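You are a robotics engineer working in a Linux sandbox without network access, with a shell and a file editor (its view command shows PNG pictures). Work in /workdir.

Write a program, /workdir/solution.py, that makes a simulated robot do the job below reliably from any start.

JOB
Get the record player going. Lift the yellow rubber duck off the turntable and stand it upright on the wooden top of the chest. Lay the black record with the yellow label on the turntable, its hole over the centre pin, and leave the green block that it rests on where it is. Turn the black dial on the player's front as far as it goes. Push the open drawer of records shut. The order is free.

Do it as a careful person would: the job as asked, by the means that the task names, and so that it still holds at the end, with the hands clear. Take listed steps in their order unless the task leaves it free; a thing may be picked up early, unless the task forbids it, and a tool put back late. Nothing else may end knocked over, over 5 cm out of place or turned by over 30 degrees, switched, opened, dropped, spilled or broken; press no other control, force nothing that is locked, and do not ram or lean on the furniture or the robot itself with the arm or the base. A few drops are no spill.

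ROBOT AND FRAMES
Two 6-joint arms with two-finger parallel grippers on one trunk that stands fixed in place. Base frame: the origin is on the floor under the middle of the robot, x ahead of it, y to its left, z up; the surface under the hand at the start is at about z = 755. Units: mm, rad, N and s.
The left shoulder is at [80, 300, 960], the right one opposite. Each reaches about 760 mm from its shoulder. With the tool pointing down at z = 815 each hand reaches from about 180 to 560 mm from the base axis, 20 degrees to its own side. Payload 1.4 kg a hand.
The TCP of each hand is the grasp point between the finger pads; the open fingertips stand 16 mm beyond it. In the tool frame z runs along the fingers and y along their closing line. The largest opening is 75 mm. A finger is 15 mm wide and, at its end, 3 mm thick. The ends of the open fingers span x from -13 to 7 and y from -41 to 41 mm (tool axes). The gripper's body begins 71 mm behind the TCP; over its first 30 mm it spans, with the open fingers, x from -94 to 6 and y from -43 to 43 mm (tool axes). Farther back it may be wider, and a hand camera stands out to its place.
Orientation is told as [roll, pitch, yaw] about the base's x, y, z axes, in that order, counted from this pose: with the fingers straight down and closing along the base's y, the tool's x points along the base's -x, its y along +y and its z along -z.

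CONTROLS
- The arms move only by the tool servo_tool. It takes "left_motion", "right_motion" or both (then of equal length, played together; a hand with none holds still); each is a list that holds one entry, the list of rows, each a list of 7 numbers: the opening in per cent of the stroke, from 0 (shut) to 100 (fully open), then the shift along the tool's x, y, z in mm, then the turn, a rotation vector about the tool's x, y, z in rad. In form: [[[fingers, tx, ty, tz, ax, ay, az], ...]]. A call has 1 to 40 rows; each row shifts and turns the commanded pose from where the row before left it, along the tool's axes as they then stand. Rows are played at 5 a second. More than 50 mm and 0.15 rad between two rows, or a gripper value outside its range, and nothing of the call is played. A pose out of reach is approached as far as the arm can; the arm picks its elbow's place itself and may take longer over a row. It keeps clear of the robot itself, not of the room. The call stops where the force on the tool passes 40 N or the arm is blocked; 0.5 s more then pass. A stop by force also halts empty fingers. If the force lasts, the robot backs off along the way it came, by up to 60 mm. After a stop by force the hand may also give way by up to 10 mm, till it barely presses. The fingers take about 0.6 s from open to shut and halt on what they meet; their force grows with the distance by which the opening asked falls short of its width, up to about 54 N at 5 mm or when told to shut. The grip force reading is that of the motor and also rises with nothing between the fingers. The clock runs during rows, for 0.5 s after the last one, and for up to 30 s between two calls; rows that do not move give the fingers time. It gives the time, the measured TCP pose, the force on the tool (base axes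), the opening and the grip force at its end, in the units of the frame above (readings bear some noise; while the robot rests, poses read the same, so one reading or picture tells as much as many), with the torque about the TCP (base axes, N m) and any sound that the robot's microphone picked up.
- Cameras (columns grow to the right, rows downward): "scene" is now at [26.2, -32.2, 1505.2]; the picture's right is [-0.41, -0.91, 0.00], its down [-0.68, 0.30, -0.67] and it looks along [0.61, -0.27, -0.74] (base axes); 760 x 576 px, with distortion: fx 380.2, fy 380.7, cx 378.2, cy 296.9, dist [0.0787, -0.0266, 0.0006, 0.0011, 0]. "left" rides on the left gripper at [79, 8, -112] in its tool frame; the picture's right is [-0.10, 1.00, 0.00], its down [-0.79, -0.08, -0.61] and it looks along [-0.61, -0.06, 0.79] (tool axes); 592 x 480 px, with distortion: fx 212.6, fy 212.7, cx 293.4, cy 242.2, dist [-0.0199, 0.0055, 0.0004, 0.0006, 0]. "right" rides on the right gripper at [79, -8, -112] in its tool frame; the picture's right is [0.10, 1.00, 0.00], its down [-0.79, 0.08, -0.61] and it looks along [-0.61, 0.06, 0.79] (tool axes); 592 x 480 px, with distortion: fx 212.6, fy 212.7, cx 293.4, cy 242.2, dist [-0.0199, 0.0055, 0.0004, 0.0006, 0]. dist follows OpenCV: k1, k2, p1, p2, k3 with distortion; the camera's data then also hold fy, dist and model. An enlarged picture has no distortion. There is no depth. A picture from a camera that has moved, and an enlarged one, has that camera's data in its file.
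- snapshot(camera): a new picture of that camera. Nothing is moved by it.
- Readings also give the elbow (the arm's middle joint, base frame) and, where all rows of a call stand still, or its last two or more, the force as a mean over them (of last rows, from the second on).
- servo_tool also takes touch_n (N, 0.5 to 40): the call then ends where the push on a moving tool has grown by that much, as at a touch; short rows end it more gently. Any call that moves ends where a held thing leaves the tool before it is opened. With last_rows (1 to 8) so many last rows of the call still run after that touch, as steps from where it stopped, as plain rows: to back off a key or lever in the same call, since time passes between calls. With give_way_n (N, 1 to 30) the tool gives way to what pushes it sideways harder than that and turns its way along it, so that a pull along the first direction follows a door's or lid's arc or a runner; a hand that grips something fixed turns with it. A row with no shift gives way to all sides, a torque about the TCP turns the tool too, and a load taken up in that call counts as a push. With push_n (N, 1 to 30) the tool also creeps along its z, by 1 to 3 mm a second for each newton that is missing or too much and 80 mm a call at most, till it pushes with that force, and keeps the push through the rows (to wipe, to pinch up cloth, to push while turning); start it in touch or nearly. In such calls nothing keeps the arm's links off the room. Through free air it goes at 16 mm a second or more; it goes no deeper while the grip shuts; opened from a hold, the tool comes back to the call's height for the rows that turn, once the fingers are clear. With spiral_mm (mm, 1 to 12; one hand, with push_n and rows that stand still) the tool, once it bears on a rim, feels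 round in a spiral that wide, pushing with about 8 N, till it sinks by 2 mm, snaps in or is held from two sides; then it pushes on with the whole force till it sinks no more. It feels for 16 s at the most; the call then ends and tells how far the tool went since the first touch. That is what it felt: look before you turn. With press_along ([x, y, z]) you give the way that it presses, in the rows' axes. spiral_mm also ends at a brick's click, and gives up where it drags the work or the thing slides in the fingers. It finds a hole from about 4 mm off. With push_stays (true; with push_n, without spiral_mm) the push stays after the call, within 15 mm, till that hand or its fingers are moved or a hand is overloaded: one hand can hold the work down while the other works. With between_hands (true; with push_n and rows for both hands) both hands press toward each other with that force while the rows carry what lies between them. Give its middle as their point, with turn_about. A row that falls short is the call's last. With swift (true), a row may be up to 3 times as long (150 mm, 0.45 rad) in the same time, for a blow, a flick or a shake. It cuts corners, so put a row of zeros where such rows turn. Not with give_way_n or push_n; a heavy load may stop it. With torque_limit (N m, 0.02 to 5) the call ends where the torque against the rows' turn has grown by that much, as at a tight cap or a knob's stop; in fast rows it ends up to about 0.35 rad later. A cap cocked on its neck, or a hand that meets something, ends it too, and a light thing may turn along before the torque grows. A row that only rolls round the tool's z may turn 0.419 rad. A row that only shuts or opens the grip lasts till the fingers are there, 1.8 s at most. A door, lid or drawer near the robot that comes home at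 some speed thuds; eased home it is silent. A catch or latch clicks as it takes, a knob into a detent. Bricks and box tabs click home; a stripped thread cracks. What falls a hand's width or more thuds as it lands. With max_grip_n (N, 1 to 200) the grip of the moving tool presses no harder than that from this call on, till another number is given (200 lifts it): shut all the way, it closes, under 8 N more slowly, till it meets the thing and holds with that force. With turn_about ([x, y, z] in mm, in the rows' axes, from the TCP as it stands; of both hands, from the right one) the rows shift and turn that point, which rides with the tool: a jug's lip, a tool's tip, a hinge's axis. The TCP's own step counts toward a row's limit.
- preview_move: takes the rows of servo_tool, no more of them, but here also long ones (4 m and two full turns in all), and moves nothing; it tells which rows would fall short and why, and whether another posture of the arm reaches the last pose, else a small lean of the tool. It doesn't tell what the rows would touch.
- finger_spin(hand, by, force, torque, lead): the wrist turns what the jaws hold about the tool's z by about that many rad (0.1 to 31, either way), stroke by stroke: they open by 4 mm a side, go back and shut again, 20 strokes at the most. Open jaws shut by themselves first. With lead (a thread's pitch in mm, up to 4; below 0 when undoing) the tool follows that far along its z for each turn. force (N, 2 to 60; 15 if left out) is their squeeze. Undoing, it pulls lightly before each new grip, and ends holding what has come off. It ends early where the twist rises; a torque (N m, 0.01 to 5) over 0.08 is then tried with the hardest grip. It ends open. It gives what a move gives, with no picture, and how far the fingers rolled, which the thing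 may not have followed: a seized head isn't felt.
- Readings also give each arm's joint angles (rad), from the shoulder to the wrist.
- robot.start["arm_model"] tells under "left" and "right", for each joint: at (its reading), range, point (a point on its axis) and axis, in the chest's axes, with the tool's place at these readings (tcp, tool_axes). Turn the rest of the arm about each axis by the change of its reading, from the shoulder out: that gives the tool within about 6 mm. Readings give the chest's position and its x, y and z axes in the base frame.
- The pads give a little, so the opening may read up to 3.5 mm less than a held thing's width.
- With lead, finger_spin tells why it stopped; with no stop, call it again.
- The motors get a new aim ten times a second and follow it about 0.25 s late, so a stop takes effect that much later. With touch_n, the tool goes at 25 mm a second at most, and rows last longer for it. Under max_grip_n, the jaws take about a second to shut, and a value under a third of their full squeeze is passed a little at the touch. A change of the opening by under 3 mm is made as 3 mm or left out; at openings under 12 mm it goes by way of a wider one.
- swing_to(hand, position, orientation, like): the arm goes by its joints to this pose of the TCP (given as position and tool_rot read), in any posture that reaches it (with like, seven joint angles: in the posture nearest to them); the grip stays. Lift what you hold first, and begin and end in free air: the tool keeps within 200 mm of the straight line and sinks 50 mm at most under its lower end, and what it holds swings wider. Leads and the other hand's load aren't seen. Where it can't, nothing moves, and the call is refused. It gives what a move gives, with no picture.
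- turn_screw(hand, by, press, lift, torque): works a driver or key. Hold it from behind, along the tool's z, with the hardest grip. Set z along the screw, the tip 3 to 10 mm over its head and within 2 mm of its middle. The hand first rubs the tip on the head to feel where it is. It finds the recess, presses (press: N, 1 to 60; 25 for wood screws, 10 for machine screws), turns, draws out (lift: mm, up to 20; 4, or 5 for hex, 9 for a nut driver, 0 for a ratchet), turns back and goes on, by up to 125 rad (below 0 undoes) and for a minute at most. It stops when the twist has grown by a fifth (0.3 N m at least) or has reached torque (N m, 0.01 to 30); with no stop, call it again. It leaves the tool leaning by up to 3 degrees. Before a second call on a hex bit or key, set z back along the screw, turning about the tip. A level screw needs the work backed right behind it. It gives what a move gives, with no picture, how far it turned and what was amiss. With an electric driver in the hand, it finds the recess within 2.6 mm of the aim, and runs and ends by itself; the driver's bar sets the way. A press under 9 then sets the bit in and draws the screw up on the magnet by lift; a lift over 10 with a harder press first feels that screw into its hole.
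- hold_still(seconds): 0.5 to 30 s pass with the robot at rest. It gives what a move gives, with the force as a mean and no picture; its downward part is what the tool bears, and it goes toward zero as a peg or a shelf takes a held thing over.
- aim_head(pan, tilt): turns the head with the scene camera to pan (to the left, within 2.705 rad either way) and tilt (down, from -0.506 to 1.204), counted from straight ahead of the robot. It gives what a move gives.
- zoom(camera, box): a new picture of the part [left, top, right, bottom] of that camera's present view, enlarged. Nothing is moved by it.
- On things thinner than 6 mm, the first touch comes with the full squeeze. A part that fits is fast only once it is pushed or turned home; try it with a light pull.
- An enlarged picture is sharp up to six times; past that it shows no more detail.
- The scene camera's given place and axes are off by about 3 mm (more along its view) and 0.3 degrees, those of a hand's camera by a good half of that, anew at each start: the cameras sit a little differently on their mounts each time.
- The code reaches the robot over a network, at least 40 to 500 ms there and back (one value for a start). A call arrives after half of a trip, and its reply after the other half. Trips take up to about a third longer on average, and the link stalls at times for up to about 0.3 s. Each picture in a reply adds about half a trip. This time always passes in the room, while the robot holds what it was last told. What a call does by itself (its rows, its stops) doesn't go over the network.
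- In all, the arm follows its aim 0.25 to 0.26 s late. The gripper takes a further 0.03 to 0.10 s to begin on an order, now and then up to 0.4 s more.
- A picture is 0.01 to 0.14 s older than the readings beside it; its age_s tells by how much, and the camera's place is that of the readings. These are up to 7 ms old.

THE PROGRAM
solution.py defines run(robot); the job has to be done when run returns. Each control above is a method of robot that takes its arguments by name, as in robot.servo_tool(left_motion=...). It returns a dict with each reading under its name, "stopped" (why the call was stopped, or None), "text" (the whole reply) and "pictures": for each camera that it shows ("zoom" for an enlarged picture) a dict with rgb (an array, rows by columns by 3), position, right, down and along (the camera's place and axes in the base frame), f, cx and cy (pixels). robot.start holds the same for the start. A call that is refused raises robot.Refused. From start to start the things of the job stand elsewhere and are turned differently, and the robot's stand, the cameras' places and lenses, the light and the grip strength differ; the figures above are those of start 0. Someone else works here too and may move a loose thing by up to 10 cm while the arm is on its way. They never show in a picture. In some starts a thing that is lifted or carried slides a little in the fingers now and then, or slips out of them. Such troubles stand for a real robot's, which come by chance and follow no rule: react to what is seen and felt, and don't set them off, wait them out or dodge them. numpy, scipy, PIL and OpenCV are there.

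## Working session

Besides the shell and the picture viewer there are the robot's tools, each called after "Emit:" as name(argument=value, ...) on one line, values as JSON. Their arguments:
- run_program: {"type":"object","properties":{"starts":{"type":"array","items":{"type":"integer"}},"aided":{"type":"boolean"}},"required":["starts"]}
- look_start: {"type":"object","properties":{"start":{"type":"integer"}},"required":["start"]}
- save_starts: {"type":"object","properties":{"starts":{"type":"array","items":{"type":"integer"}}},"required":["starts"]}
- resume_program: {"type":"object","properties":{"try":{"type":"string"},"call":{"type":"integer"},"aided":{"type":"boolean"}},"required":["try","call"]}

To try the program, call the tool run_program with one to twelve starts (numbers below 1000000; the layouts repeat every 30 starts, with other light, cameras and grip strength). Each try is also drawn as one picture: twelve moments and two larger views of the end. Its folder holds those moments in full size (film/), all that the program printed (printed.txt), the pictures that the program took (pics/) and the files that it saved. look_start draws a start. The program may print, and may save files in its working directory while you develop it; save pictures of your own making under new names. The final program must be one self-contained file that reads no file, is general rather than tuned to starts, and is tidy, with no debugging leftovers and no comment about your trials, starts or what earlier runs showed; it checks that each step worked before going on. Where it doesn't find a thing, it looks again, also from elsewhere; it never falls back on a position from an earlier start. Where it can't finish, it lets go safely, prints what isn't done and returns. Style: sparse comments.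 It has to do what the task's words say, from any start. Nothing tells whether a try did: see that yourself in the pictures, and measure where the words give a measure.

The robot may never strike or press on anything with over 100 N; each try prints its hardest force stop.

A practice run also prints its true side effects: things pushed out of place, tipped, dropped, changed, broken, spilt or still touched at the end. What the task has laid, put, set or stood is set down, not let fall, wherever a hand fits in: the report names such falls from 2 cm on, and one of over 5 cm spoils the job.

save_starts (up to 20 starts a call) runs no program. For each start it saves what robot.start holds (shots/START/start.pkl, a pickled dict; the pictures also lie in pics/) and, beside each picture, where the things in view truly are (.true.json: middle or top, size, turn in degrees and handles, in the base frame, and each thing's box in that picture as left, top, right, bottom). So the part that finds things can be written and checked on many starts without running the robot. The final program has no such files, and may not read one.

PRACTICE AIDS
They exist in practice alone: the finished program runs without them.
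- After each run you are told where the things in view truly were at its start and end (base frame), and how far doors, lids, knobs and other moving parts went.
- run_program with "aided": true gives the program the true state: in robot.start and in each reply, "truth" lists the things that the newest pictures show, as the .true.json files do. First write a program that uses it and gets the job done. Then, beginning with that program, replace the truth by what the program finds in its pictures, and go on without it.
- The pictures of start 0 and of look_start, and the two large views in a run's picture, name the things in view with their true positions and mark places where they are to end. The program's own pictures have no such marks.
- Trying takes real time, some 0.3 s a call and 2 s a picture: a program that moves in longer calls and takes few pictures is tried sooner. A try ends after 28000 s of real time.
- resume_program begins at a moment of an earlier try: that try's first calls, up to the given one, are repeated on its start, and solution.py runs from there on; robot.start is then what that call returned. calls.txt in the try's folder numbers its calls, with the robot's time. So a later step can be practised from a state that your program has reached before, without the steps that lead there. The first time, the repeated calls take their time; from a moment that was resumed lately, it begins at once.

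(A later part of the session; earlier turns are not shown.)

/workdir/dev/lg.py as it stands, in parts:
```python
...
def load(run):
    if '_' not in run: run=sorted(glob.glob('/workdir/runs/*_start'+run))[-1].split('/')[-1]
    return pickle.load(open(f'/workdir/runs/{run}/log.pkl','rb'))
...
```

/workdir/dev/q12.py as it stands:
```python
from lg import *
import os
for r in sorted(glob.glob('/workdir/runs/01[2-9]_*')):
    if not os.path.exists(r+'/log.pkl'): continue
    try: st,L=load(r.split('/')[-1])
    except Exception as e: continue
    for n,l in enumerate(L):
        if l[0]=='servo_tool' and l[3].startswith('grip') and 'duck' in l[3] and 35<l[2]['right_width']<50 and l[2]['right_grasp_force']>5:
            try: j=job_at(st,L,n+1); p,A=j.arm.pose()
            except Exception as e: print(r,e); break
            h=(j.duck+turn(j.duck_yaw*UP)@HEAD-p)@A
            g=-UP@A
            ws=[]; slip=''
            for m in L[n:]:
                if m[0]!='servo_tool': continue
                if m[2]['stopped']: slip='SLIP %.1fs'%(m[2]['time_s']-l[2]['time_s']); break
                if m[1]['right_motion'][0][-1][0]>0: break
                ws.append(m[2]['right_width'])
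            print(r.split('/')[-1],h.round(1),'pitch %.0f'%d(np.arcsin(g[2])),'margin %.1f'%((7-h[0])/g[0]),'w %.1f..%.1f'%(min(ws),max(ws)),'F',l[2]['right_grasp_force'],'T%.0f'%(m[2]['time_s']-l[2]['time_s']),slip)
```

Emit:
run_program(starts=[100,101,102,103,104,105,106,107,108,109,110,111])

```text
start 100: the program ran to its end; ended at 233 s after 114 calls; force stops 0; side effects: none; picture: runs/020_start100/film.png
truly, at the start (base frame, mm): rubber duck middle [567.0, 104.0, 885.0], turned 138.0 degrees; music chest top top [687.0, -111.0, 763.0], turned -84.0 degrees; valse record middle [581.0, -233.0, 824.0], turned 6.0 degrees; turntable top [604.0, 112.0, 847.0], turned -84.0 degrees; record player dial middle [475.0, -48.0, 803.0], turned to 0.0 degrees (shut 0.0, open 60.0); records drawer middle [547.0, 91.0, 635.0], slid to 70.0 (shut 0.0, open 299.0); block of soap middle [581.0, -233.0, 793.0], turned 6.0 degrees; turntable middle [604.0, 112.0, 842.0], turned to 0.0 degrees (shut 0.0, open 360.0); record player middle [608.0, 72.0, 806.0], turned -84.0 degrees; gavotte record middle [487.0, 180.0, 599.0], turned 108.0 degrees; tone arm middle [651.0, -39.0, 878.0], turned to -13.6 degrees (shut -14.0, open 0.0); cards drawer middle [663.0, -330.0, 635.0], slid to 0.0 (shut 0.0, open 299.0); tone arm pivot middle [705.0, -33.0, 862.0], turned to 0.0 degrees (shut 0.0, open 36.0); tango record middle [508.0, -9.0, 599.0], turned 14.0 degrees
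truly, at the end (base frame, mm): rubber duck middle [782.0, -322.0, 801.0], turned 148.0 degrees; music chest top top [687.0, -111.0, 763.0], turned -84.0 degrees; valse record middle [604.0, 112.0, 848.0], turned -101.0 degrees; turntable top [604.0, 112.0, 847.0], turned -141.0 degrees; record player dial middle [475.0, -48.0, 803.0], turned to 60.0 degrees (shut 0.0, open 60.0); records drawer middle [616.0, 99.0, 635.0], slid to -0.0 (shut 0.0, open 299.0); block of soap middle [581.0, -233.0, 793.0], turned 6.0 degrees; cards drawer middle [663.0, -330.0, 635.0], slid to 0.0 (shut 0.0, open 299.0); tone arm middle [651.0, -39.0, 878.0], turned to -13.7 degrees (shut -14.0, open 0.0); tone arm pivot middle [705.0, -33.0, 862.0], turned to 0.0 degrees (shut 0.0, open 36.0); tango record middle [578.0, -1.0, 599.0], turned 14.0 degrees; record player middle [608.0, 72.0, 806.0], turned -84.0 degrees
truly, parts that move: record player dial turns from 0 (shut) to 60 (open) degrees: 0 at the start, 0 to 60 on the way, 60 at the end; records drawer slides from 0 (shut) to 299 (open) mm: 70 at the start, -0 to 70 on the way, -0 at the end; turntable turns from 0 (shut) to 360 (open) degrees: 0 at the start, -2.5 to 2176.8 on the way, 2176.8 at the end; tone arm turns from -14 (shut) to 0 (open) degrees: -13.6 at the start, -13.7 to -13.6 on the way, -13.7 at the end; cards drawer slides from 0 (shut) to 299 (open) mm: 0 at the start, 0 to 0 on the way, 0 at the end; tone arm pivot turns from 0 (shut) to 36 (open) degrees: 0 at the start, 0 to 0 on the way, 0 at the end; turntable turns from 0 (shut) to 360 (open) degrees: 0 at the start, 0 to 0 on the way, -0 at the end; candles drawer slides from 0 (shut) to 299 (open) mm: 0 at the start, 0 to 0 on the way, 0 at the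 end
Done.

start 101: the program ran to its end; ended at 272 s after 119 calls; force stops 0; side effects: none; picture: runs/020_start101/film.png
truly, at the start (base frame, mm): rubber duck middle [673.0, -74.0, 879.0], turned 22.0 degrees; music chest top top [555.0, -223.0, 758.0], turned -141.0 degrees; valse record middle [395.0, -199.0, 819.0], turned -51.0 degrees; turntable top [698.0, -34.0, 842.0], turned -141.0 degrees; record player dial middle [494.0, -11.0, 798.0], turned to 0.0 degrees (shut 0.0, open 60.0); records drawer middle [651.0, 4.0, 629.0], slid to 70.0 (shut 0.0, open 299.0); block of soap middle [395.0, -199.0, 788.0], turned -51.0 degrees; tone arm middle [596.0, -155.0, 872.0], turned to -13.6 degrees (shut -14.0, open 0.0); tone arm pivot middle [630.0, -197.0, 857.0], turned to 0.0 degrees (shut 0.0, open 36.0); cards drawer middle [357.0, -321.0, 629.0], slid to 0.0 (shut 0.0, open 299.0); record player cord middle [687.0, -311.0, 775.0]; record player middle [667.0, -59.0, 800.0], turned -141.0 degrees; turntable middle [698.0, -34.0, 836.0], turned to 0.0 degrees (shut 0.0, open 360.0); maps drawer middle [357.0, -321.0, 477.0], slid to 0.0 (shut 0.0, open 299.0); java record middle [664.0, -167.0, 593.0], turned 145.0 degrees; tango record middle [546.0, -18.0, 593.0], turned -43.0 degrees
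truly, at the end (base frame, mm): rubber duck middle [506.0, -378.0, 795.0], turned 30.0 degrees; music chest top top [555.0, -223.0, 758.0], turned -141.0 degrees; valse record middle [698.0, -34.0, 843.0], turned -65.0 degrees; turntable top [698.0, -34.0, 842.0], turned -62.0 degrees; record player dial middle [494.0, -11.0, 798.0], turned to 60.0 degrees (shut 0.0, open 60.0); records drawer middle [694.0, -51.0, 629.0], slid to -0.0 (shut 0.0, open 299.0); tone arm middle [596.0, -155.0, 872.0], turned to -13.7 degrees (shut -14.0, open 0.0); tone arm pivot middle [630.0, -197.0, 857.0], turned to 0.0 degrees (shut 0.0, open 36.0); turntable middle [698.0, -34.0, 836.0], turned to 5320.6 degrees (shut 0.0, open 360.0); record player plug middle [690.0, -391.0, 858.0], turned -141.0 degrees
truly, parts that move: record player dial turns from 0 (shut) to 60 (open) degrees: 0 at the start, 0 to 60 on the way, 60 at the end; records drawer slides from 0 (shut) to 299 (open) mm: 70 at the start, -0 to 70 on the way, -0 at the end; tone arm turns from -14 (shut) to 0 (open) degrees: -13.6 at the start, -13.7 to -13.6 on the way, -13.7 at the end; tone arm pivot turns from 0 (shut) to 36 (open) degrees: 0 at the start, 0 to 0 on the way, 0 at the end; cards drawer slides from 0 (shut) to 299 (open) mm: 0 at the start, 0 to 0 on the way, 0 at the end; turntable turns from 0 (shut) to 360 (open) degrees: 0 at the start, -1.9 to 5320.6 on the way, 5320.6 at the end; maps drawer slides from 0 (shut) to 299 (open) mm: 0 at the start, 0 to 0 on the way, 0 at the end; candles drawer slides from 0 (shut) to 299 (open) mm: 0 at the start, 0 to 0 on the way, 0 at the end
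Done.

start 102: the program ran to its end; ended at 342 s after 136 calls; force stops 0; side effects: none; picture: runs/020_start102/film.png
truly, at the start (base frame, mm): rubber duck middle [772.0, -92.0, 887.0], turned -95.0 degrees; music chest top top [648.0, -270.0, 765.0], turned -131.0 degrees; valse record middle [487.0, -277.0, 826.0], turned -41.0 degrees; turntable top [754.0, -57.0, 849.0], turned -131.0 degrees; record player dial middle [549.0, -73.0, 805.0], turned to 0.0 degrees (shut 0.0, open 60.0); records drawer middle [700.0, -30.0, 636.0], slid to 70.0 (shut 0.0, open 299.0); block of soap middle [487.0, -277.0, 795.0], turned -41.0 degrees; cards drawer middle [472.0, -403.0, 636.0], slid to 0.0 (shut 0.0, open 299.0); tone arm middle [676.0, -195.0, 879.0], turned to -13.6 degrees (shut -14.0, open 0.0); tone arm pivot middle [718.0, -230.0, 864.0], turned to 0.0 degrees (shut 0.0, open 36.0); record player middle [728.0, -88.0, 807.0], turned -131.0 degrees; record player cord middle [795.0, -331.0, 782.0]; tango record middle [601.0, -70.0, 600.0], turned -33.0 degrees; maps drawer middle [472.0, -403.0, 484.0], slid to 0.0 (shut 0.0, open 299.0); record player plug middle [813.0, -410.0, 865.0], turned -131.0 degrees; turntable middle [754.0, -57.0, 843.0], turned to 0.0 degrees (shut 0.0, open 360.0)
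truly, at the end (base frame, mm): rubber duck middle [665.0, -414.0, 802.0], turned -163.0 degrees; music chest top top [648.0, -270.0, 765.0], turned -131.0 degrees; valse record middle [754.0, -57.0, 850.0], turned -42.0 degrees; turntable top [754.0, -57.0, 849.0], turned 138.0 degrees; record player dial middle [549.0, -73.0, 805.0], turned to 60.0 degrees (shut 0.0, open 60.0); records drawer middle [753.0, -75.0, 636.0], slid to -0.0 (shut 0.0, open 299.0); tone arm middle [676.0, -195.0, 879.0], turned to -13.7 degrees (shut -14.0, open 0.0); tone arm pivot middle [718.0, -230.0, 864.0], turned to 0.0 degrees (shut 0.0, open 36.0); turntable middle [754.0, -57.0, 843.0], turned to 5131.1 degrees (shut 0.0, open 360.0); block of soap middle [487.0, -277.0, 795.0], turned -41.0 degrees; record player middle [728.0, -88.0, 807.0], turned -131.0 degrees
truly, parts that move: record player dial turns from 0 (shut) to 60 (open) degrees: 0 at the start, 0 to 60 on the way, 60 at the end; records drawer slides from 0 (shut) to 299 (open) mm: 70 at the start, 0 to 70 on the way, -0 at the end; cards drawer slides from 0 (shut) to 299 (open) mm: 0 at the start, 0 to 0 on the way, 0 at the end; tone arm turns from -14 (shut) to 0 (open) degrees: -13.6 at the start, -13.7 to -13.6 on the way, -13.7 at the end; tone arm pivot turns from 0 (shut) to 36 (open) degrees: 0 at the start, 0 to 0 on the way, 0 at the end; maps drawer slides from 0 (shut) to 299 (open) mm: 0 at the start, 0 to 0 on the way, 0 at the end; turntable turns from 0 (shut) to 360 (open) degrees: 0 at the start, -0.6 to 5131.1 on the way, 5131.1 at the end; candles drawer slides from 0 (shut) to 299 (open) mm: 0 at the start, 0 to 0 on the way, 0 at the end
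Done.

start 103: the program ran to its end; ended at 353 s after 147 calls; force stops 0; side effects: none; picture: runs/020_start103/film.png
truly, at the start (base frame, mm): rubber duck middle [784.0, -55.0, 878.0], turned -134.0 degrees; music chest top top [648.0, -291.0, 756.0], turned -132.0 degrees; valse record middle [487.0, -294.0, 817.0], turned -42.0 degrees; turntable top [759.0, -82.0, 840.0], turned -132.0 degrees; record player dial middle [554.0, -92.0, 796.0], turned to 0.0 degrees (shut 0.0, open 60.0); records drawer middle [706.0, -52.0, 628.0], slid to 70.0 (shut 0.0, open 299.0); block of soap middle [487.0, -294.0, 786.0], turned -42.0 degrees; tone arm middle [678.0, -218.0, 870.0], turned to -13.6 degrees (shut -14.0, open 0.0); cards drawer middle [469.0, -421.0, 628.0], slid to 0.0 (shut 0.0, open 299.0); tone arm pivot middle [719.0, -254.0, 855.0], turned to 0.0 degrees (shut 0.0, open 36.0); record player middle [732.0, -111.0, 798.0], turned -132.0 degrees; tango record middle [606.0, -91.0, 591.0], turned -34.0 degrees; record player cord middle [793.0, -357.0, 773.0]; turntable middle [759.0, -82.0, 835.0], turned to -0.0 degrees (shut 0.0, open 360.0); record player plug middle [809.0, -436.0, 856.0], turned -132.0 degrees; maps drawer middle [469.0, -421.0, 476.0], slid to 0.0 (shut 0.0, open 299.0)
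truly, at the end (base frame, mm): rubber duck middle [627.0, -425.0, 794.0], turned -55.0 degrees; music chest top top [648.0, -291.0, 756.0], turned -132.0 degrees; valse record middle [760.0, -82.0, 841.0], turned 164.0 degrees; turntable top [759.0, -82.0, 840.0], turned 128.0 degrees; record player dial middle [554.0, -92.0, 796.0], turned to 60.0 degrees (shut 0.0, open 60.0); records drawer middle [758.0, -99.0, 628.0], slid to -0.0 (shut 0.0, open 299.0); tone arm middle [678.0, -218.0, 871.0], turned to -13.7 degrees (shut -14.0, open 0.0); tone arm pivot middle [719.0, -254.0, 855.0], turned to 0.0 degrees (shut 0.0, open 36.0)
truly, parts that move: record player dial turns from 0 (shut) to 60 (open) degrees: 0 at the start, 0 to 60 on the way, 60 at the end; records drawer slides from 0 (shut) to 299 (open) mm: 70 at the start, -0 to 70 on the way, -0 at the end; tone arm turns from -14 (shut) to 0 (open) degrees: -13.6 at the start, -13.7 to -13.6 on the way, -13.7 at the end; cards drawer slides from 0 (shut) to 299 (open) mm: 0 at the start, 0 to 0 on the way, 0 at the end; tone arm pivot turns from 0 (shut) to 36 (open) degrees: 0 at the start, 0 to 0 on the way, 0 at the end; turntable turns from 0 (shut) to 360 (open) degrees: -0 at the start, -77.2 to 2454.6 on the way, 2454.6 at the end; maps drawer slides from 0 (shut) to 299 (open) mm: 0 at the start, 0 to 0 on the way, 0 at the end; candles drawer slides from 0 (shut) to 299 (open) mm: 0 at the start, 0 to 0 on the way, 0 at the end
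Done.

start 104: the program ran to its end; ended at 241 s after 113 calls; force stops 0; side effects: none; picture: runs/020_start104/film.png
truly, at the start (base frame, mm): rubber duck middle [761.0, -158.0, 881.0], turned -177.0 degrees; valse record middle [440.0, -324.0, 820.0], turned -46.0 degrees; turntable top [726.0, -130.0, 843.0], turned -136.0 degrees; record player dial middle [520.0, -126.0, 799.0], turned to 0.0 degrees (shut 0.0, open 60.0); records drawer middle [674.0, -97.0, 631.0], slid to 70.0 (shut 0.0, open 299.0); block of soap middle [440.0, -324.0, 789.0], turned -46.0 degrees; tone arm middle [636.0, -260.0, 874.0], turned to -13.6 degrees (shut -14.0, open 0.0); tone arm pivot middle [674.0, -299.0, 858.0], turned to 0.0 degrees (shut 0.0, open 36.0); cards drawer middle [413.0, -448.0, 631.0], slid to 0.0 (shut 0.0, open 299.0); record player middle [697.0, -158.0, 802.0], turned -136.0 degrees; turntable middle [726.0, -130.0, 838.0], turned to 0.0 degrees (shut 0.0, open 360.0); tango record middle [572.0, -128.0, 595.0], turned -38.0 degrees; record player plug middle [752.0, -487.0, 859.0], turned -136.0 degrees; java record middle [704.0, -265.0, 595.0], turned 150.0 degrees; maps drawer middle [413.0, -448.0, 479.0], slid to 0.0 (shut 0.0, open 299.0)
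truly, at the end (base frame, mm): rubber duck middle [595.0, -481.0, 797.0], turned -178.0 degrees; music chest top top [601.0, -332.0, 760.0], turned -136.0 degrees; valse record middle [726.0, -130.0, 844.0], turned 140.0 degrees; turntable top [726.0, -130.0, 843.0], turned 33.0 degrees; record player dial middle [520.0, -126.0, 799.0], turned to 60.0 degrees (shut 0.0, open 60.0); records drawer middle [723.0, -147.0, 631.0], slid to -0.0 (shut 0.0, open 299.0); block of soap middle [440.0, -324.0, 789.0], turned -46.0 degrees; cards drawer middle [413.0, -448.0, 631.0], slid to 0.0 (shut 0.0, open 299.0); tone arm middle [636.0, -260.0, 874.0], turned to -13.7 degrees (shut -14.0, open 0.0); tone arm pivot middle [674.0, -299.0, 858.0], turned to 0.0 degrees (shut 0.0, open 36.0); record player plug middle [752.0, -487.0, 859.0], turned -136.0 degrees; record player cord middle [741.0, -406.0, 776.0]; maps drawer middle [413.0, -448.0, 479.0], slid to 0.0 (shut 0.0, open 299.0); record player middle [697.0, -158.0, 802.0], turned -136.0 degrees
truly, parts that move: record player dial turns from 0 (shut) to 60 (open) degrees: 0 at the start, 0 to 60 on the way, 60 at the end; records drawer slides from 0 (shut) to 299 (open) mm: 70 at the start, 0 to 70 on the way, -0 at the end; tone arm turns from -14 (shut) to 0 (open) degrees: -13.6 at the start, -13.7 to -13.6 on the way, -13.7 at the end; tone arm pivot turns from 0 (shut) to 36 (open) degrees: 0 at the start, 0 to 0 on the way, 0 at the end; cards drawer slides from 0 (shut) to 299 (open) mm: 0 at the start, 0 to 0 on the way, 0 at the end; turntable turns from 0 (shut) to 360 (open) degrees: 0 at the start, -2.2 to 2285.6 on the way, 2285.6 at the end; maps drawer slides from 0 (shut) to 299 (open) mm: 0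 at the start, 0 to 0 on the way, 0 at the end; candles drawer slides from 0 (shut) to 299 (open) mm: 0 at the start, 0 to 0 on the way, 0 at the end
Done.

start 105: the program ran to its end; ended at 420 s after 150 calls; force stops 0; side effects: none; picture: runs/020_start105/film.png
truly, at the start (base frame, mm): rubber duck middle [542.0, -570.0, 877.0], turned 65.0 degrees; music chest top top [282.0, -658.0, 755.0], turned -174.0 degrees; valse record middle [161.0, -551.0, 816.0], turned -84.0 degrees; turntable top [505.0, -577.0, 839.0], turned -174.0 degrees; record player dial middle [346.0, -446.0, 795.0], turned to 0.0 degrees (shut 0.0, open 60.0); records drawer middle [485.0, -520.0, 626.0], slid to 70.0 (shut 0.0, open 299.0); block of soap middle [161.0, -551.0, 785.0], turned -84.0 degrees; tone arm middle [353.0, -623.0, 869.0], turned to -13.6 degrees (shut -14.0, open 0.0); tone arm pivot middle [359.0, -677.0, 854.0], turned to 0.0 degrees (shut 0.0, open 36.0); record player cord middle [345.0, -803.0, 772.0]; record player plug middle [303.0, -873.0, 855.0], turned -174.0 degrees; cards drawer middle [62.0, -632.0, 626.0], slid to 0.0 (shut 0.0, open 299.0); record player middle [465.0, -581.0, 797.0], turned -174.0 degrees; turntable middle [505.0, -577.0, 833.0], turned to -0.0 degrees (shut 0.0, open 360.0); tango record middle [386.0, -480.0, 590.0], turned -76.0 degrees; candle snuffer middle [436.0, 309.0, 472.0], turned 101.0 degrees
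truly, at the end (base frame, mm): rubber duck middle [190.0, -771.0, 792.0], turned 28.0 degrees; music chest top top [282.0, -658.0, 755.0], turned -174.0 degrees; valse record middle [506.0, -577.0, 840.0], turned 88.0 degrees; turntable top [505.0, -577.0, 839.0], turned 60.0 degrees; record player dial middle [346.0, -446.0, 795.0], turned to 60.0 degrees (shut 0.0, open 60.0); records drawer middle [492.0, -590.0, 626.0], slid to -0.0 (shut 0.0, open 299.0)
truly, parts that move: record player dial turns from 0 (shut) to 60 (open) degrees: 0 at the start, 0 to 60 on the way, 60 at the end; records drawer slides from 0 (shut) to 299 (open) mm: 70 at the start, -0 to 70 on the way, -0 at the end; tone arm turns from -14 (shut) to 0 (open) degrees: -13.6 at the start, -13.7 to -13.6 on the way, -13.7 at the end; tone arm pivot turns from 0 (shut) to 36 (open) degrees: 0 at the start, 0 to 0 on the way, 0 at the end; cards drawer slides from 0 (shut) to 299 (open) mm: 0 at the start, 0 to 0 on the way, 0 at the end; turntable turns from 0 (shut) to 360 (open) degrees: -0 at the start, -0 to 3681.1 on the way, 3681.1 at the end; maps drawer slides from 0 (shut) to 299 (open) mm: 0 at the start, 0 to 0 on the way, 0 at the end; candles drawer slides from 0 (shut) to 299 (open) mm: 0 at the start, 0 to 0 on the way, 0 at the end
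Hitch: the hand has lost its load.
Hitch: the hand has lost its load.
Done.

start 106: the program ran to its end; ended at 232 s after 116 calls; force stops 0; side effects: none; picture: runs/020_start106/film.png
truly, at the start (base frame, mm): rubber duck middle [728.0, -205.0, 879.0], turned -39.0 degrees; valse record middle [448.0, -325.0, 818.0], turned -51.0 degrees; turntable top [751.0, -159.0, 841.0], turned -141.0 degrees; record player dial middle [547.0, -136.0, 797.0], turned to 0.0 degrees (shut 0.0, open 60.0); records drawer middle [703.0, -122.0, 629.0], slid to 70.0 (shut 0.0, open 299.0); block of soap middle [448.0, -325.0, 787.0], turned -51.0 degrees; tone arm middle [649.0, -280.0, 871.0], turned to -13.6 degrees (shut -14.0, open 0.0); tone arm pivot middle [683.0, -323.0, 856.0], turned to 0.0 degrees (shut 0.0, open 36.0); cards drawer middle [410.0, -446.0, 629.0], slid to 0.0 (shut 0.0, open 299.0); record player middle [720.0, -184.0, 799.0], turned -141.0 degrees; turntable middle [751.0, -159.0, 836.0], turned to 0.0 degrees (shut 0.0, open 360.0); tango record middle [598.0, -143.0, 592.0], turned -43.0 degrees; record player plug middle [743.0, -517.0, 857.0], turned -141.0 degrees; maps drawer middle [410.0, -446.0, 477.0], slid to 0.0 (shut 0.0, open 299.0); java record middle [716.0, -292.0, 592.0], turned 145.0 degrees
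truly, at the end (base frame, mm): rubber duck middle [551.0, -468.0, 795.0], turned -24.0 degrees; music chest top top [608.0, -348.0, 757.0], turned -141.0 degrees; valse record middle [751.0, -159.0, 842.0], turned -16.0 degrees; turntable top [751.0, -159.0, 841.0], turned -128.0 degrees; record player dial middle [547.0, -136.0, 797.0], turned to 60.0 degrees (shut 0.0, open 60.0); records drawer middle [747.0, -177.0, 629.0], slid to -0.0 (shut 0.0, open 299.0); tone arm middle [649.0, -280.0, 872.0], turned to -13.7 degrees (shut -14.0, open 0.0); tone arm pivot middle [683.0, -323.0, 856.0], turned to 0.0 degrees (shut 0.0, open 36.0)
truly, parts that move: record player dial turns from 0 (shut) to 60 (open) degrees: 0 at the start, 0 to 60 on the way, 60 at the end; records drawer slides from 0 (shut) to 299 (open) mm: 70 at the start, -0 to 70 on the way, -0 at the end; tone arm turns from -14 (shut) to 0 (open) degrees: -13.6 at the start, -13.7 to -13.6 on the way, -13.7 at the end; tone arm pivot turns from 0 (shut) to 36 (open) degrees: 0 at the start, 0 to 0 on the way, 0 at the end; cards drawer slides from 0 (shut) to 299 (open) mm: 0 at the start, 0 to 0 on the way, 0 at the end; turntable turns from 0 (shut) to 360 (open) degrees: 0 at the start, -1 to 2406.2 on the way, 2406.2 at the end; maps drawer slides from 0 (shut) to 299 (open) mm: 0 at the start, 0 to 0 on the way, 0 at the end; candles drawer slides from 0 (shut) to 299 (open) mm: 0 at the start, 0 to 0 on the way, 0 at the end
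Done.

start 107: the program ran to its end; ended at 275 s after 121 calls; force stops 0; side effects: none; picture: runs/020_start107/film.png
truly, at the start (base frame, mm): rubber duck middle [753.0, -29.0, 879.0], turned 56.0 degrees; music chest top top [682.0, -243.0, 757.0], turned -130.0 degrees; valse record middle [521.0, -250.0, 818.0], turned -40.0 degrees; turntable top [787.0, -30.0, 841.0], turned -130.0 degrees; record player dial middle [582.0, -46.0, 797.0], turned to 0.0 degrees (shut 0.0, open 60.0); records drawer middle [733.0, -2.0, 628.0], slid to 70.0 (shut 0.0, open 299.0); block of soap middle [521.0, -250.0, 787.0], turned -40.0 degrees; cards drawer middle [506.0, -377.0, 628.0], slid to 0.0 (shut 0.0, open 299.0); tone arm middle [710.0, -168.0, 871.0], turned to -13.6 degrees (shut -14.0, open 0.0); tone arm pivot middle [751.0, -203.0, 856.0], turned to 0.0 degrees (shut 0.0, open 36.0); maps drawer middle [506.0, -377.0, 476.0], slid to 0.0 (shut 0.0, open 299.0); record player cord middle [829.0, -304.0, 774.0]; record player middle [761.0, -61.0, 799.0], turned -130.0 degrees
truly, at the end (base frame, mm): rubber duck middle [682.0, -380.0, 794.0], turned 27.0 degrees; music chest top top [682.0, -243.0, 757.0], turned -130.0 degrees; valse record middle [787.0, -30.0, 842.0], turned 108.0 degrees; turntable top [787.0, -30.0, 841.0], turned 79.0 degrees; record player dial middle [582.0, -46.0, 797.0], turned to 60.0 degrees (shut 0.0, open 60.0); records drawer middle [786.0, -48.0, 628.0], slid to -0.0 (shut 0.0, open 299.0); record player plug middle [847.0, -383.0, 857.0], turned -130.0 degrees; block of soap middle [521.0, -250.0, 787.0], turned -40.0 degrees; tone arm pivot middle [751.0, -203.0, 856.0], turned to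 0.0 degrees (shut 0.0, open 36.0); tone arm middle [710.0, -168.0, 871.0], turned to -13.7 degrees (shut -14.0, open 0.0); record player cord middle [829.0, -304.0, 774.0]; cards drawer middle [506.0, -377.0, 628.0], slid to 0.0 (shut 0.0, open 299.0)
truly, parts that move: record player dial turns from 0 (shut) to 60 (open) degrees: 0 at the start, 0 to 60 on the way, 60 at the end; records drawer slides from 0 (shut) to 299 (open) mm: 70 at the start, 0 to 70 on the way, -0 at the end; cards drawer slides from 0 (shut) to 299 (open) mm: 0 at the start, 0 to 0 on the way, 0 at the end; tone arm turns from -14 (shut) to 0 (open) degrees: -13.6 at the start, -13.7 to -13.6 on the way, -13.7 at the end; tone arm pivot turns from 0 (shut) to 36 (open) degrees: 0 at the start, 0 to 0 on the way, 0 at the end; maps drawer slides from 0 (shut) to 299 (open) mm: 0 at the start, 0 to 0 on the way, 0 at the end; turntable turns from 0 (shut) to 360 (open) degrees: -0 at the start, -1.9 to 2595 on the way, 2595 at the end; candles drawer slides from 0 (shut) to 299 (open) mm: 0 at the start, 0 to 0 on the way, 0 at the end
Done.

start 108: the program ran to its end; ended at 327 s after 125 calls; force stops 0; side effects: none; picture: runs/020_start108/film.png
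truly, at the start (base frame, mm): rubber duck middle [485.0, -597.0, 872.0], turned -129.0 degrees; music chest top top [251.0, -638.0, 750.0], turned -174.0 degrees; valse record middle [129.0, -533.0, 811.0], turned -84.0 degrees; turntable top [474.0, -556.0, 834.0], turned -174.0 degrees; record player dial middle [314.0, -426.0, 790.0], turned to 0.0 degrees (shut 0.0, open 60.0); records drawer middle [453.0, -498.0, 622.0], slid to 70.0 (shut 0.0, open 299.0); tone arm middle [322.0, -603.0, 865.0], turned to -13.6 degrees (shut -14.0, open 0.0); block of soap middle [129.0, -533.0, 780.0], turned -84.0 degrees; tone arm pivot middle [329.0, -657.0, 849.0], turned to 0.0 degrees (shut 0.0, open 36.0); record player middle [434.0, -560.0, 792.0], turned -174.0 degrees; turntable middle [474.0, -556.0, 829.0], turned to -0.0 degrees (shut 0.0, open 360.0); record player plug middle [274.0, -853.0, 850.0], turned -174.0 degrees; record player cord middle [315.0, -783.0, 767.0]; cards drawer middle [31.0, -615.0, 622.0], slid to 0.0 (shut 0.0, open 299.0)
truly, at the end (base frame, mm): rubber duck middle [147.0, -726.0, 788.0], turned -99.0 degrees; music chest top top [251.0, -638.0, 750.0], turned -174.0 degrees; valse record middle [474.0, -557.0, 835.0], turned 17.0 degrees; turntable top [474.0, -556.0, 834.0], turned -17.0 degrees; record player dial middle [314.0, -427.0, 790.0], turned to 60.0 degrees (shut 0.0, open 60.0); records drawer middle [461.0, -568.0, 622.0], slid to -0.0 (shut 0.0, open 299.0); record player middle [434.0, -560.0, 792.0], turned -174.0 degrees; tone arm middle [322.0, -603.0, 865.0], turned to -13.7 degrees (shut -14.0, open 0.0); block of soap middle [129.0, -533.0, 780.0], turned -84.0 degrees; turntable middle [474.0, -556.0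, 829.0], turned to 4523.2 degrees (shut 0.0, open 360.0); tone arm pivot middle [329.0, -657.0, 849.0], turned to 0.0 degrees (shut 0.0, open 36.0); java record middle [381.0, -719.0, 585.0], turned 112.0 degrees; record player cord middle [315.0, -783.0, 767.0]; cards drawer middle [31.0, -615.0, 622.0], slid to 0.0 (shut 0.0, open 299.0); candles drawer middle [461.0, -568.0, 470.0], slid to 0.0 (shut 0.0, open 299.0)
truly, parts that move: record player dial turns from 0 (shut) to 60 (open) degrees: 0 at the start, 0 to 60 on the way, 60 at the end; records drawer slides from 0 (shut) to 299 (open) mm: 70 at the start, -0 to 70 on the way, -0 at the end; tone arm turns from -14 (shut) to 0 (open) degrees: -13.6 at the start, -13.7 to -13.6 on the way, -13.7 at the end; tone arm pivot turns from 0 (shut) to 36 (open) degrees: 0 at the start, 0 to 0 on the way, 0 at the end; turntable turns from 0 (shut) to 360 (open) degrees: -0 at the start, -0.5 to 4523.2 on the way, 4523.2 at the end; cards drawer slides from 0 (shut) to 299 (open) mm: 0 at the start, 0 to 0 on the way, 0 at the end; candles drawer slides from 0 (shut) to 299 (open) mm: 0 at the start, 0 to 0 on the way, 0 at the end; batteries drawer slides from 0 (shut) to 299 (open) mm: 0 at the start, 0 to 0 on the way, 0 at the end
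Done.

start 109: the simulator could not run this start; take another

start 110: the program ran to its end; ended at 225 s after 115 calls; force stops 0; side effects: none; picture: runs/020_start110/film.png
truly, at the start (base frame, mm): rubber duck middle [709.0, -110.0, 887.0], turned 50.0 degrees; music chest top top [652.0, -320.0, 766.0], turned -132.0 degrees; valse record middle [491.0, -322.0, 827.0], turned -42.0 degrees; turntable top [764.0, -111.0, 850.0], turned -132.0 degrees; record player dial middle [559.0, -120.0, 806.0], turned to 0.0 degrees (shut 0.0, open 60.0); records drawer middle [711.0, -82.0, 637.0], slid to 70.0 (shut 0.0, open 299.0); block of soap middle [491.0, -322.0, 796.0], turned -42.0 degrees; tone arm middle [682.0, -247.0, 880.0], turned to -13.6 degrees (shut -14.0, open 0.0); cards drawer middle [472.0, -448.0, 637.0], slid to 0.0 (shut 0.0, open 299.0); tone arm pivot middle [723.0, -283.0, 865.0], turned to 0.0 degrees (shut 0.0, open 36.0); record player middle [737.0, -141.0, 808.0], turned -132.0 degrees; tango record middle [611.0, -119.0, 601.0], turned -34.0 degrees; turntable middle [764.0, -111.0, 844.0], turned to -0.0 degrees (shut 0.0, open 360.0); record player cord middle [796.0, -387.0, 783.0]; maps drawer middle [472.0, -448.0, 485.0], slid to 0.0 (shut 0.0, open 299.0); record player plug middle [812.0, -466.0, 866.0], turned -132.0 degrees
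truly, at the end (base frame, mm): rubber duck middle [649.0, -463.0, 803.0], turned 47.0 degrees; music chest top top [652.0, -320.0, 766.0], turned -132.0 degrees; valse record middle [765.0, -111.0, 851.0], turned -103.0 degrees; turntable top [764.0, -111.0, 850.0], turned 141.0 degrees; record player dial middle [559.0, -120.0, 806.0], turned to 60.0 degrees (shut 0.0, open 60.0); records drawer middle [763.0, -129.0, 637.0], slid to -0.0 (shut 0.0, open 299.0); block of soap middle [491.0, -322.0, 796.0], turned -42.0 degrees; cards drawer middle [472.0, -448.0, 637.0], slid to 0.0 (shut 0.0, open 299.0); record player plug middle [812.0, -466.0, 866.0], turned -132.0 degrees; tone arm pivot middle [723.0, -283.0, 865.0], turned to 0.0 degrees (shut 0.0, open 36.0); tone arm middle [682.0, -247.0, 880.0], turned to -13.7 degrees (shut -14.0, open 0.0); record player cord middle [796.0, -387.0, 783.0]
truly, parts that move: record player dial turns from 0 (shut) to 60 (open) degrees: 0 at the start, 0 to 60 on the way, 60 at the end; records drawer slides from 0 (shut) to 299 (open) mm: 70 at the start, -0 to 70 on the way, -0 at the end; tone arm turns from -14 (shut) to 0 (open) degrees: -13.6 at the start, -13.7 to -13.6 on the way, -13.7 at the end; cards drawer slides from 0 (shut) to 299 (open) mm: 0 at the start, 0 to 0 on the way, 0 at the end; tone arm pivot turns from 0 (shut) to 36 (open) degrees: 0 at the start, 0 to 0 on the way, 0 at the end; turntable turns from 0 (shut) to 360 (open) degrees: -0 at the start, -1 to 2389.8 on the way, 2389.8 at the end; maps drawer slides from 0 (shut) to 299 (open) mm: 0 at the start, 0 to 0 on the way, 0 at the end; candles drawer slides from 0 (shut) to 299 (open) mm: 0 at the start, 0 to 0 on the way, 0 at the end
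Done.

start 111: the program ran to its end; ended at 291 s after 121 calls; force stops 0; side effects: none; picture: runs/020_start111/film.png
truly, at the start (base frame, mm): rubber duck middle [560.0, -553.0, 888.0], turned -4.0 degrees; music chest top top [321.0, -667.0, 766.0], turned -174.0 degrees; valse record middle [199.0, -562.0, 827.0], turned -84.0 degrees; turntable top [544.0, -585.0, 850.0], turned -174.0 degrees; record player dial middle [384.0, -456.0, 806.0], turned to 0.0 degrees (shut 0.0, open 60.0); records drawer middle [523.0, -528.0, 637.0], slid to 70.0 (shut 0.0, open 299.0); block of soap middle [199.0, -562.0, 796.0], turned -84.0 degrees; tone arm middle [393.0, -632.0, 880.0], turned to -13.6 degrees (shut -14.0, open 0.0); tone arm pivot middle [399.0, -686.0, 865.0], turned to 0.0 degrees (shut 0.0, open 36.0); cards drawer middle [101.0, -644.0, 637.0], slid to 0.0 (shut 0.0, open 299.0); record player cord middle [385.0, -813.0, 783.0]; record player plug middle [344.0, -882.0, 866.0], turned -174.0 degrees; record player middle [504.0, -589.0, 808.0], turned -174.0 degrees; turntable middle [544.0, -585.0, 844.0], turned to -0.0 degrees (shut 0.0, open 360.0); tango record middle [424.0, -489.0, 601.0], turned -76.0 degrees; maps drawer middle [101.0, -644.0, 485.0], slid to 0.0 (shut 0.0, open 299.0)
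truly, at the end (base frame, mm): rubber duck middle [226.0, -764.0, 803.0], turned -4.0 degrees; music chest top top [321.0, -667.0, 766.0], turned -174.0 degrees; valse record middle [543.0, -585.0, 851.0], turned 83.0 degrees; turntable top [544.0, -585.0, 850.0], turned -53.0 degrees; record player dial middle [384.0, -456.0, 806.0], turned to 60.0 degrees (shut 0.0, open 60.0); records drawer middle [531.0, -597.0, 637.0], slid to -0.0 (shut 0.0, open 299.0)
truly, parts that move: record player dial turns from 0 (shut) to 60 (open) degrees: 0 at the start, 0 to 60 on the way, 60 at the end; records drawer slides from 0 (shut) to 299 (open) mm: 70 at the start, -0 to 70 on the way, -0 at the end; tone arm turns from -14 (shut) to 0 (open) degrees: -13.6 at the start, -13.7 to -13.6 on the way, -13.7 at the end; tone arm pivot turns from 0 (shut) to 36 (open) degrees: 0 at the start, 0 to 0 on the way, 0 at the end; cards drawer slides from 0 (shut) to 299 (open) mm: 0 at the start, 0 to 0 on the way, 0 at the end; turntable turns from 0 (shut) to 360 (open) degrees: -0 at the start, -2.5 to 2686.6 on the way, 2686.6 at the end; maps drawer slides from 0 (shut) to 299 (open) mm: 0 at the start, 0 to 0 on the way, 0 at the end; candles drawer slides from 0 (shut) to 299 (open) mm: 0 at the start, 0 to 0 on the way, 0 at the end
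Done.
```

```bash
cd /workdir; grep -v -E "^(fit_label|find_label|learn|fit_player)" runs/020_start105/dev.txt | grep -n -B9 -A7 "Hitch" | cut -c1-230; cd dev; sed -i 's/01\[2-9\]_/02*_/' q12.py; python q12.py
```

```text
55-  #39 t132 line<reach_for_duck<pick_duck< 6 p [-40.8 -20.9 140.2] F [ 6 -4  0] T [-1 -4  5] w 74.9 0 q [-53  69 133  52 120 -87]  
56-  #40 t134 settle<line<reach_for_duck<pic 1 p [-41.3 -17.  133.9] F [ 1 -2 -2] T [  2   4 -10] w 74.9 0 q [-54  72 131  52 120 -87]  
57-  #41 t135 settle<line<reach_for_duck<pic 2 p [-44.  -19.4 138.2] F [ 1 -1 -2] T [11 -1 -5] w 74.9 0 q [-53  71 131  52 119 -87]  
58-  #42 t138 grip<pick_duck<move_duck<attem 1 p [-44.9 -18.9 141.8] F [-7  7  0] T [  2 -12  -2] w 45.6 16 q [-53  70 131  52 119 -86]  
59-  #43 t140 line<pick_duck<move_duck<attem 3 p [-34.1 -22.3 180.8] F [ 4 -5 -4] T [10  5 -6] w 45.6 17 q [-54  64 125  65 119 -87]  
60-best a free place for the duck 33
61-duck_spot [320.  150.   56.2] az 168 pitch 49 yz -11.7 [1.6s]
62-route  [2.3s]
63-  #44 t151 go<move_duck<attempt 34 p [321.8 147.1  97. ] F [ 0 -3  0] T [-10  -5  -8] w 36.7 0 q [-142   67  149   76   89 -161] stopped in row 34 (right hand): the held thing left the tool; the commanded pose is now the measur
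64:Hitch: the hand has lost its load.
65-  #45 t153 grip<recover<attempt 3 p [323.  147.9  98.1] F [-1  1  1] T [-1  0  0] w 61.7 0 q [-142   67  149   76   89 -161]  
66-  #46 t161 park<survey<attempt 32 p [ 152.4 -294.7  699.1] F [0 1 2] T [ 5 -2  1] w 61.7 0 q [  1 -61 161   0 159   0]  
67-  #47 snapshot scene scan<survey<attempt 
68-  #48 zoom scene scan<survey<attempt 
69-  #49 zoom scene spot_record<spot_things<scan<s 
70-find_duck 0.91 [354.5 155.5   0.4] 190 
71-  #50 zoom scene spot_duck<spot_things<scan<sur 
--
79-  #53 snapshot right sight_player<sight_duck<reach_ 
80-fit_duck 0.92 [355.9 156.2   2.2] 202 
81-best the duck 19
82-  #54 t185 line<reach_for_duck<pick_duck< 5 p [364.8 130.9 104.7] F [ 0 -3  1] T [-8  2 -4] w 74.6 0 q [-145   44  188   31  108 -108]  
83-  #55 snapshot right sight_player<sight_duck<reach_ 
84-fit_duck 0.92 [356.5 155.9   3.2] 204 
85-  #56 t189 line<reach_for_duck<pick_duck< 6 p [341.7 148.9  55.5] F [ 2 -6  1] T [-10   1   9] w 74.6 0 q [-140   60  184   17  111 -103]  
86-  #57 t192 grip<pick_duck<move_duck<attem 1 p [341.6 153.5  57.5] F [ 0 -4  2] T [ 1  3 -3] w 45.6 16 q [-140   60  184   16  111 -102]  
87-  #58 t194 line<pick_duck<move_duck<attem 3 p [346.2 151.2 101. ] F [ 1 -1 -1] T [4 4 0] w 27.6 0 q [-141   50  179   30  111 -103] stopped in row 3 (right hand): the held thing left the tool; the commanded pose is now the meas
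88:Hitch: the hand has lost its load.
89-  #59 t196 grip<recover<attempt 3 p [346.2 151.3 101. ] F [ 0  0 -1] T [ 4  0 -2] w 52.8 0 q [-141   50  179   30  111 -103]  
90-  #60 t204 park<survey<attempt 32 p [ 156.  -296.8  705.8] F [ 0  1 -3] T [ 7  2 -3] w 52.8 0 q [  2 -60 158   1 158  -1]  
91-  #61 snapshot scene scan<survey<attempt 
92-  #62 zoom scene scan<survey<attempt 
93-  #63 zoom scene spot_record<spot_things<scan<s 
94-find_duck 0.92 [344.4 151.1   0.4] 195 
95-  #64 zoom scene spot_duck<spot_things<scan<sur 
020_start100 [ 0.4 -3.1 -1.3] pitch 26 margin 7.5 w 45.1..45.1 F 16.8 T22 
020_start101 [ 1.2 -0.5 -1.7] pitch 23 margin 6.3 w 46.3..46.3 F 16.1 T28 
020_start102 [-0.9 -1.   0.8] pitch 32 margin 9.4 w 42.1..42.1 F 16.2 T21 
020_start103 [ 0.8 -1.4  0.1] pitch 20 margin 7.6 w 45.8..45.8 F 16.7 T20 
020_start104 [-0.2  1.1 -0.1] pitch 20 margin 7.7 w 42.0..42.0 F 16.6 T19 
020_start105 [3.7 0.5 0.3] pitch 49 margin 5.3 w 45.6..45.6 F 16.5 T13 SLIP 13.1s
020_start105 [ 2.   3.1 -1.5] pitch 50 margin 8.2 w 45.6..45.6 F 16.5 T2 SLIP 2.5s
020_start105 [ 1.6  2.2 -1.2] pitch 50 margin 8.8 w 45.8..45.8 F 16.5 T14 
020_start106 [-4.8  4.1 -1.7] pitch 24 margin 13.4 w 39.2..39.3 F 16.8 T24 
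020_start107 [-4.2  1.   0.7] pitch 17 margin 11.7 w 42.2..42.5 F 17.5 T29 
020_start108 [-1.   1.6 -1.4] pitch 50 margin 12.8 w 45.3..45.3 F 15.9 T23 
020_start110 [ 1.   2.7 -0.9] pitch 23 margin 6.4 w 46.2..46.2 F 16.4 T18 
020_start111 [-2.8  0.6 -3.4] pitch 50 margin 15.4 w 41.9..41.9 F 16.1 T17 
```

```bash
cd /workdir; grep -h "left the tool" runs/*/dev.txt | grep "#" | cut -c1-200; grep -l "left the tool" runs/*/dev.txt; cd dev; cat > q14.py <<'E'
from lg import *
for r in ['020_start105','019_start14','018_start11','015_start24','015_start8']:
    try: st,L=load(r)
    except Exception as e: print(r,e); continue
    for n,l in enumerate(L):
        if l[0]=='servo_tool' and l[2]['stopped'] and 'left the tool' in l[2]['stopped']:
            rows=np.array(l[1]['right_motion'][0]); print(r,n+1,len(rows),'prev t',L[n-1][2]['time_s'],'t',l[2]['time_s'],rows[-2:].round(2).tolist())
            if r=='020_start105': print(l[2]['text'])
E
python q14.py; grep -E "^ *(43|44|45|57|58|59)\b" ../runs/020_start105/calls.txt | cut -c1-200
```

```text
  #117 t201 turn_dial 10 p [ 141.7 -163.2   39.2] F [ 1  2 -2] T [-19   3  35] w 8.9 40 q [ -2  52 258 -65 269 141] stopped in row 10 (right hand): the held thing left the tool; the commanded pose is 
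  #23 t50 go<move_duck<attempt 22 p [ 20.3  24.6 252.5] F [ 9 -8 -3] T [ 2 11 -8] w 19.3 0 q [  1  87  96   3 137  -2] stopped in row 5 (right hand): the held thing left the tool; the commanded pose i
  #38 t110 line<pick_duck<move_duck<attem 4 p [  9.6 -48.2 186.6] F [ 1 -1  0] T [ 0 -5  1] w 25.3 0 q [ 47 103  81  16 185   5] stopped in row 4 (right hand): the held thing left the tool; the comman
  #25 t53 _snd<go<move_duck<attempt 40 p [  5.4  46.3 278. ] F [-10   3   1] T [ 4  3 -2] w 11.0 0 q [ 40  90  90  -1 201  49] stopped in row 9 (right hand): the held thing left the tool; the commande
  #47 t106 back_off<recover<attempt 6 p [ 15.3  19.  214.4] F [-3  1  0] T [-4 -1  6] w 26.6 0 q [ 28 106  66  37 196  38] stopped in row 6 (right hand): the held thing left the tool; the commanded po
  #44 t151 go<move_duck<attempt 34 p [321.8 147.1  97. ] F [ 0 -3  0] T [-10  -5  -8] w 36.7 0 q [-142   67  149   76   89 -161] stopped in row 34 (right hand): the held thing left the tool; the comma
  #58 t194 line<pick_duck<move_duck<attem 3 p [346.2 151.2 101. ] F [ 1 -1 -1] T [4 4 0] w 27.6 0 q [-141   50  179   30  111 -103] stopped in row 3 (right hand): the held thing left the tool; the com
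runs/010_start21/dev.txt
runs/015_start24/dev.txt
runs/015_start8/dev.txt
runs/018_start11/dev.txt
runs/019_start14/dev.txt
runs/020_start105/dev.txt
020_start105 44 34 prev t 139.7 t 151.3 [[0.0, -5.47, -8.89, 6.17, 0.02, -0.02, -0.05], [0.0, -5.33, -8.78, 6.29, 0.02, -0.02, -0.05]]
time_s: 151.3
left_position: [224.7, 391.4, 963.1]
left_tool_rot: [0.005, -0.541, 0.509]
left_contact_force: [2.3, 0.0, 2.4]
left_torque: [0.0, -0.02, 0.05]
left_width: 74.9
left_grasp_force: 0.0
left_joint angles: [-0.499, -0.691, 0.0, 2.389, 0.902, 1.581, 0.01]
left_elbow: [-69.9, 229.1, 1163.0]
right_position: [202.2, -756.1, 853.6]
right_tool_rot: [-0.309, -0.651, 0.379]
right_contact_force: [-0.3, 2.6, 0.0]
right_torque: [0.09, 0.06, -0.08]
right_width: 36.7
right_grasp_force: 0.1
right_joint angles: [-1.417, 0.674, 0.0, 1.494, 0.757, 0.888, -1.614]
right_elbow: [88.0, -481.9, 1165.9]
right joints allow a turn about the tool's z of: [3.84, -0.349]
chest position: [-0.0, -0.1, 959.9]
chest axes: [[1.0, 0.0, 0.0], [0.0, 1.0, 0.0], [0.0, 0.0, 1.0]]
head pan, tilt: [-1.379, 1.15]
stopped in row 34 (right hand): the held thing left the tool; the commanded pose is now the measured one
020_start105 58 3 prev t 192.0 t 194.5 [[0.0, -7.54, -2.54, -12.18, -0.0, -0.0, -0.0], [0.0, -7.05, -2.83, -12.3, 0.0, -0.0, -0.0]]
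time_s: 194.5
left_position: [224.7, 391.4, 963.1]
left_tool_rot: [0.005, -0.541, 0.509]
left_contact_force: [0.3, 0.1, 0.3]
left_torque: [0.0, -0.02, 0.03]
left_width: 74.9
left_grasp_force: 0.1
left_joint angles: [-0.497, -0.691, 0.0, 2.389, 0.902, 1.583, 0.01]
left_elbow: [-69.9, 229.1, 1163.0]
right_position: [176.7, -762.3, 856.9]
right_tool_rot: [-0.316, -0.635, -0.138]
right_contact_force: [-0.6, 0.7, -0.6]
right_torque: [-0.04, -0.04, 0.0]
right_width: 27.6
right_grasp_force: 0.0
right_joint angles: [-1.408, 0.503, 0.0, 1.794, 0.3, 1.108, -1.035]
right_elbow: [83.9, -445.0, 1191.0]
right joints allow a turn about the tool's z of: [3.142, -0.873]
chest position: [-0.0, -0.1, 959.9]
chest axes: [[1.0, 0.0, 0.0], [0.0, 1.0, 0.0], [0.0, 0.0, 1.0]]
head pan, tilt: [-1.379, 1.15]
stopped in row 3 (right hand): the held thing left the tool; the commanded pose is now the measured one
019_start14 47 6 prev t 104.0 t 106.3 [[0.0, -4.62, 0.76, -2.29, 0.0, 0.01, -0.0], [0.0, -4.47, 0.56, -2.59, 0.0, 0.01, -0.0]]
018_start11 25 40 prev t 46.1 t 53.2 [[0.0, 0.62, 12.27, 0.64, -0.05, 0.02, -0.02], [0.0, -0.01, 12.3, 0.84, -0.05, 0.02, -0.02]]
015_start24 23 22 prev t 45.2 t 50.2 [[0.0, 26.14, -3.16, -4.8, 0.02, 0.05, 0.02], [0.0, 26.14, -2.71, -4.55, 0.02, 0.05, 0.02]]
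015_start8 38 4 prev t 108.6 t 110.5 [[0.0, -10.34, 0.11, -7.36, -0.0, -0.0, 0.0], [0.0, -10.34, 0.11, -7.36, -0.0, -0.0, 0.0]]
43 139.7 s servo_tool
44 151.3 s servo_tool
45 153.3 s servo_tool
57 192.0 s servo_tool
58 194.5 s servo_tool
59 196.3 s servo_tool
```

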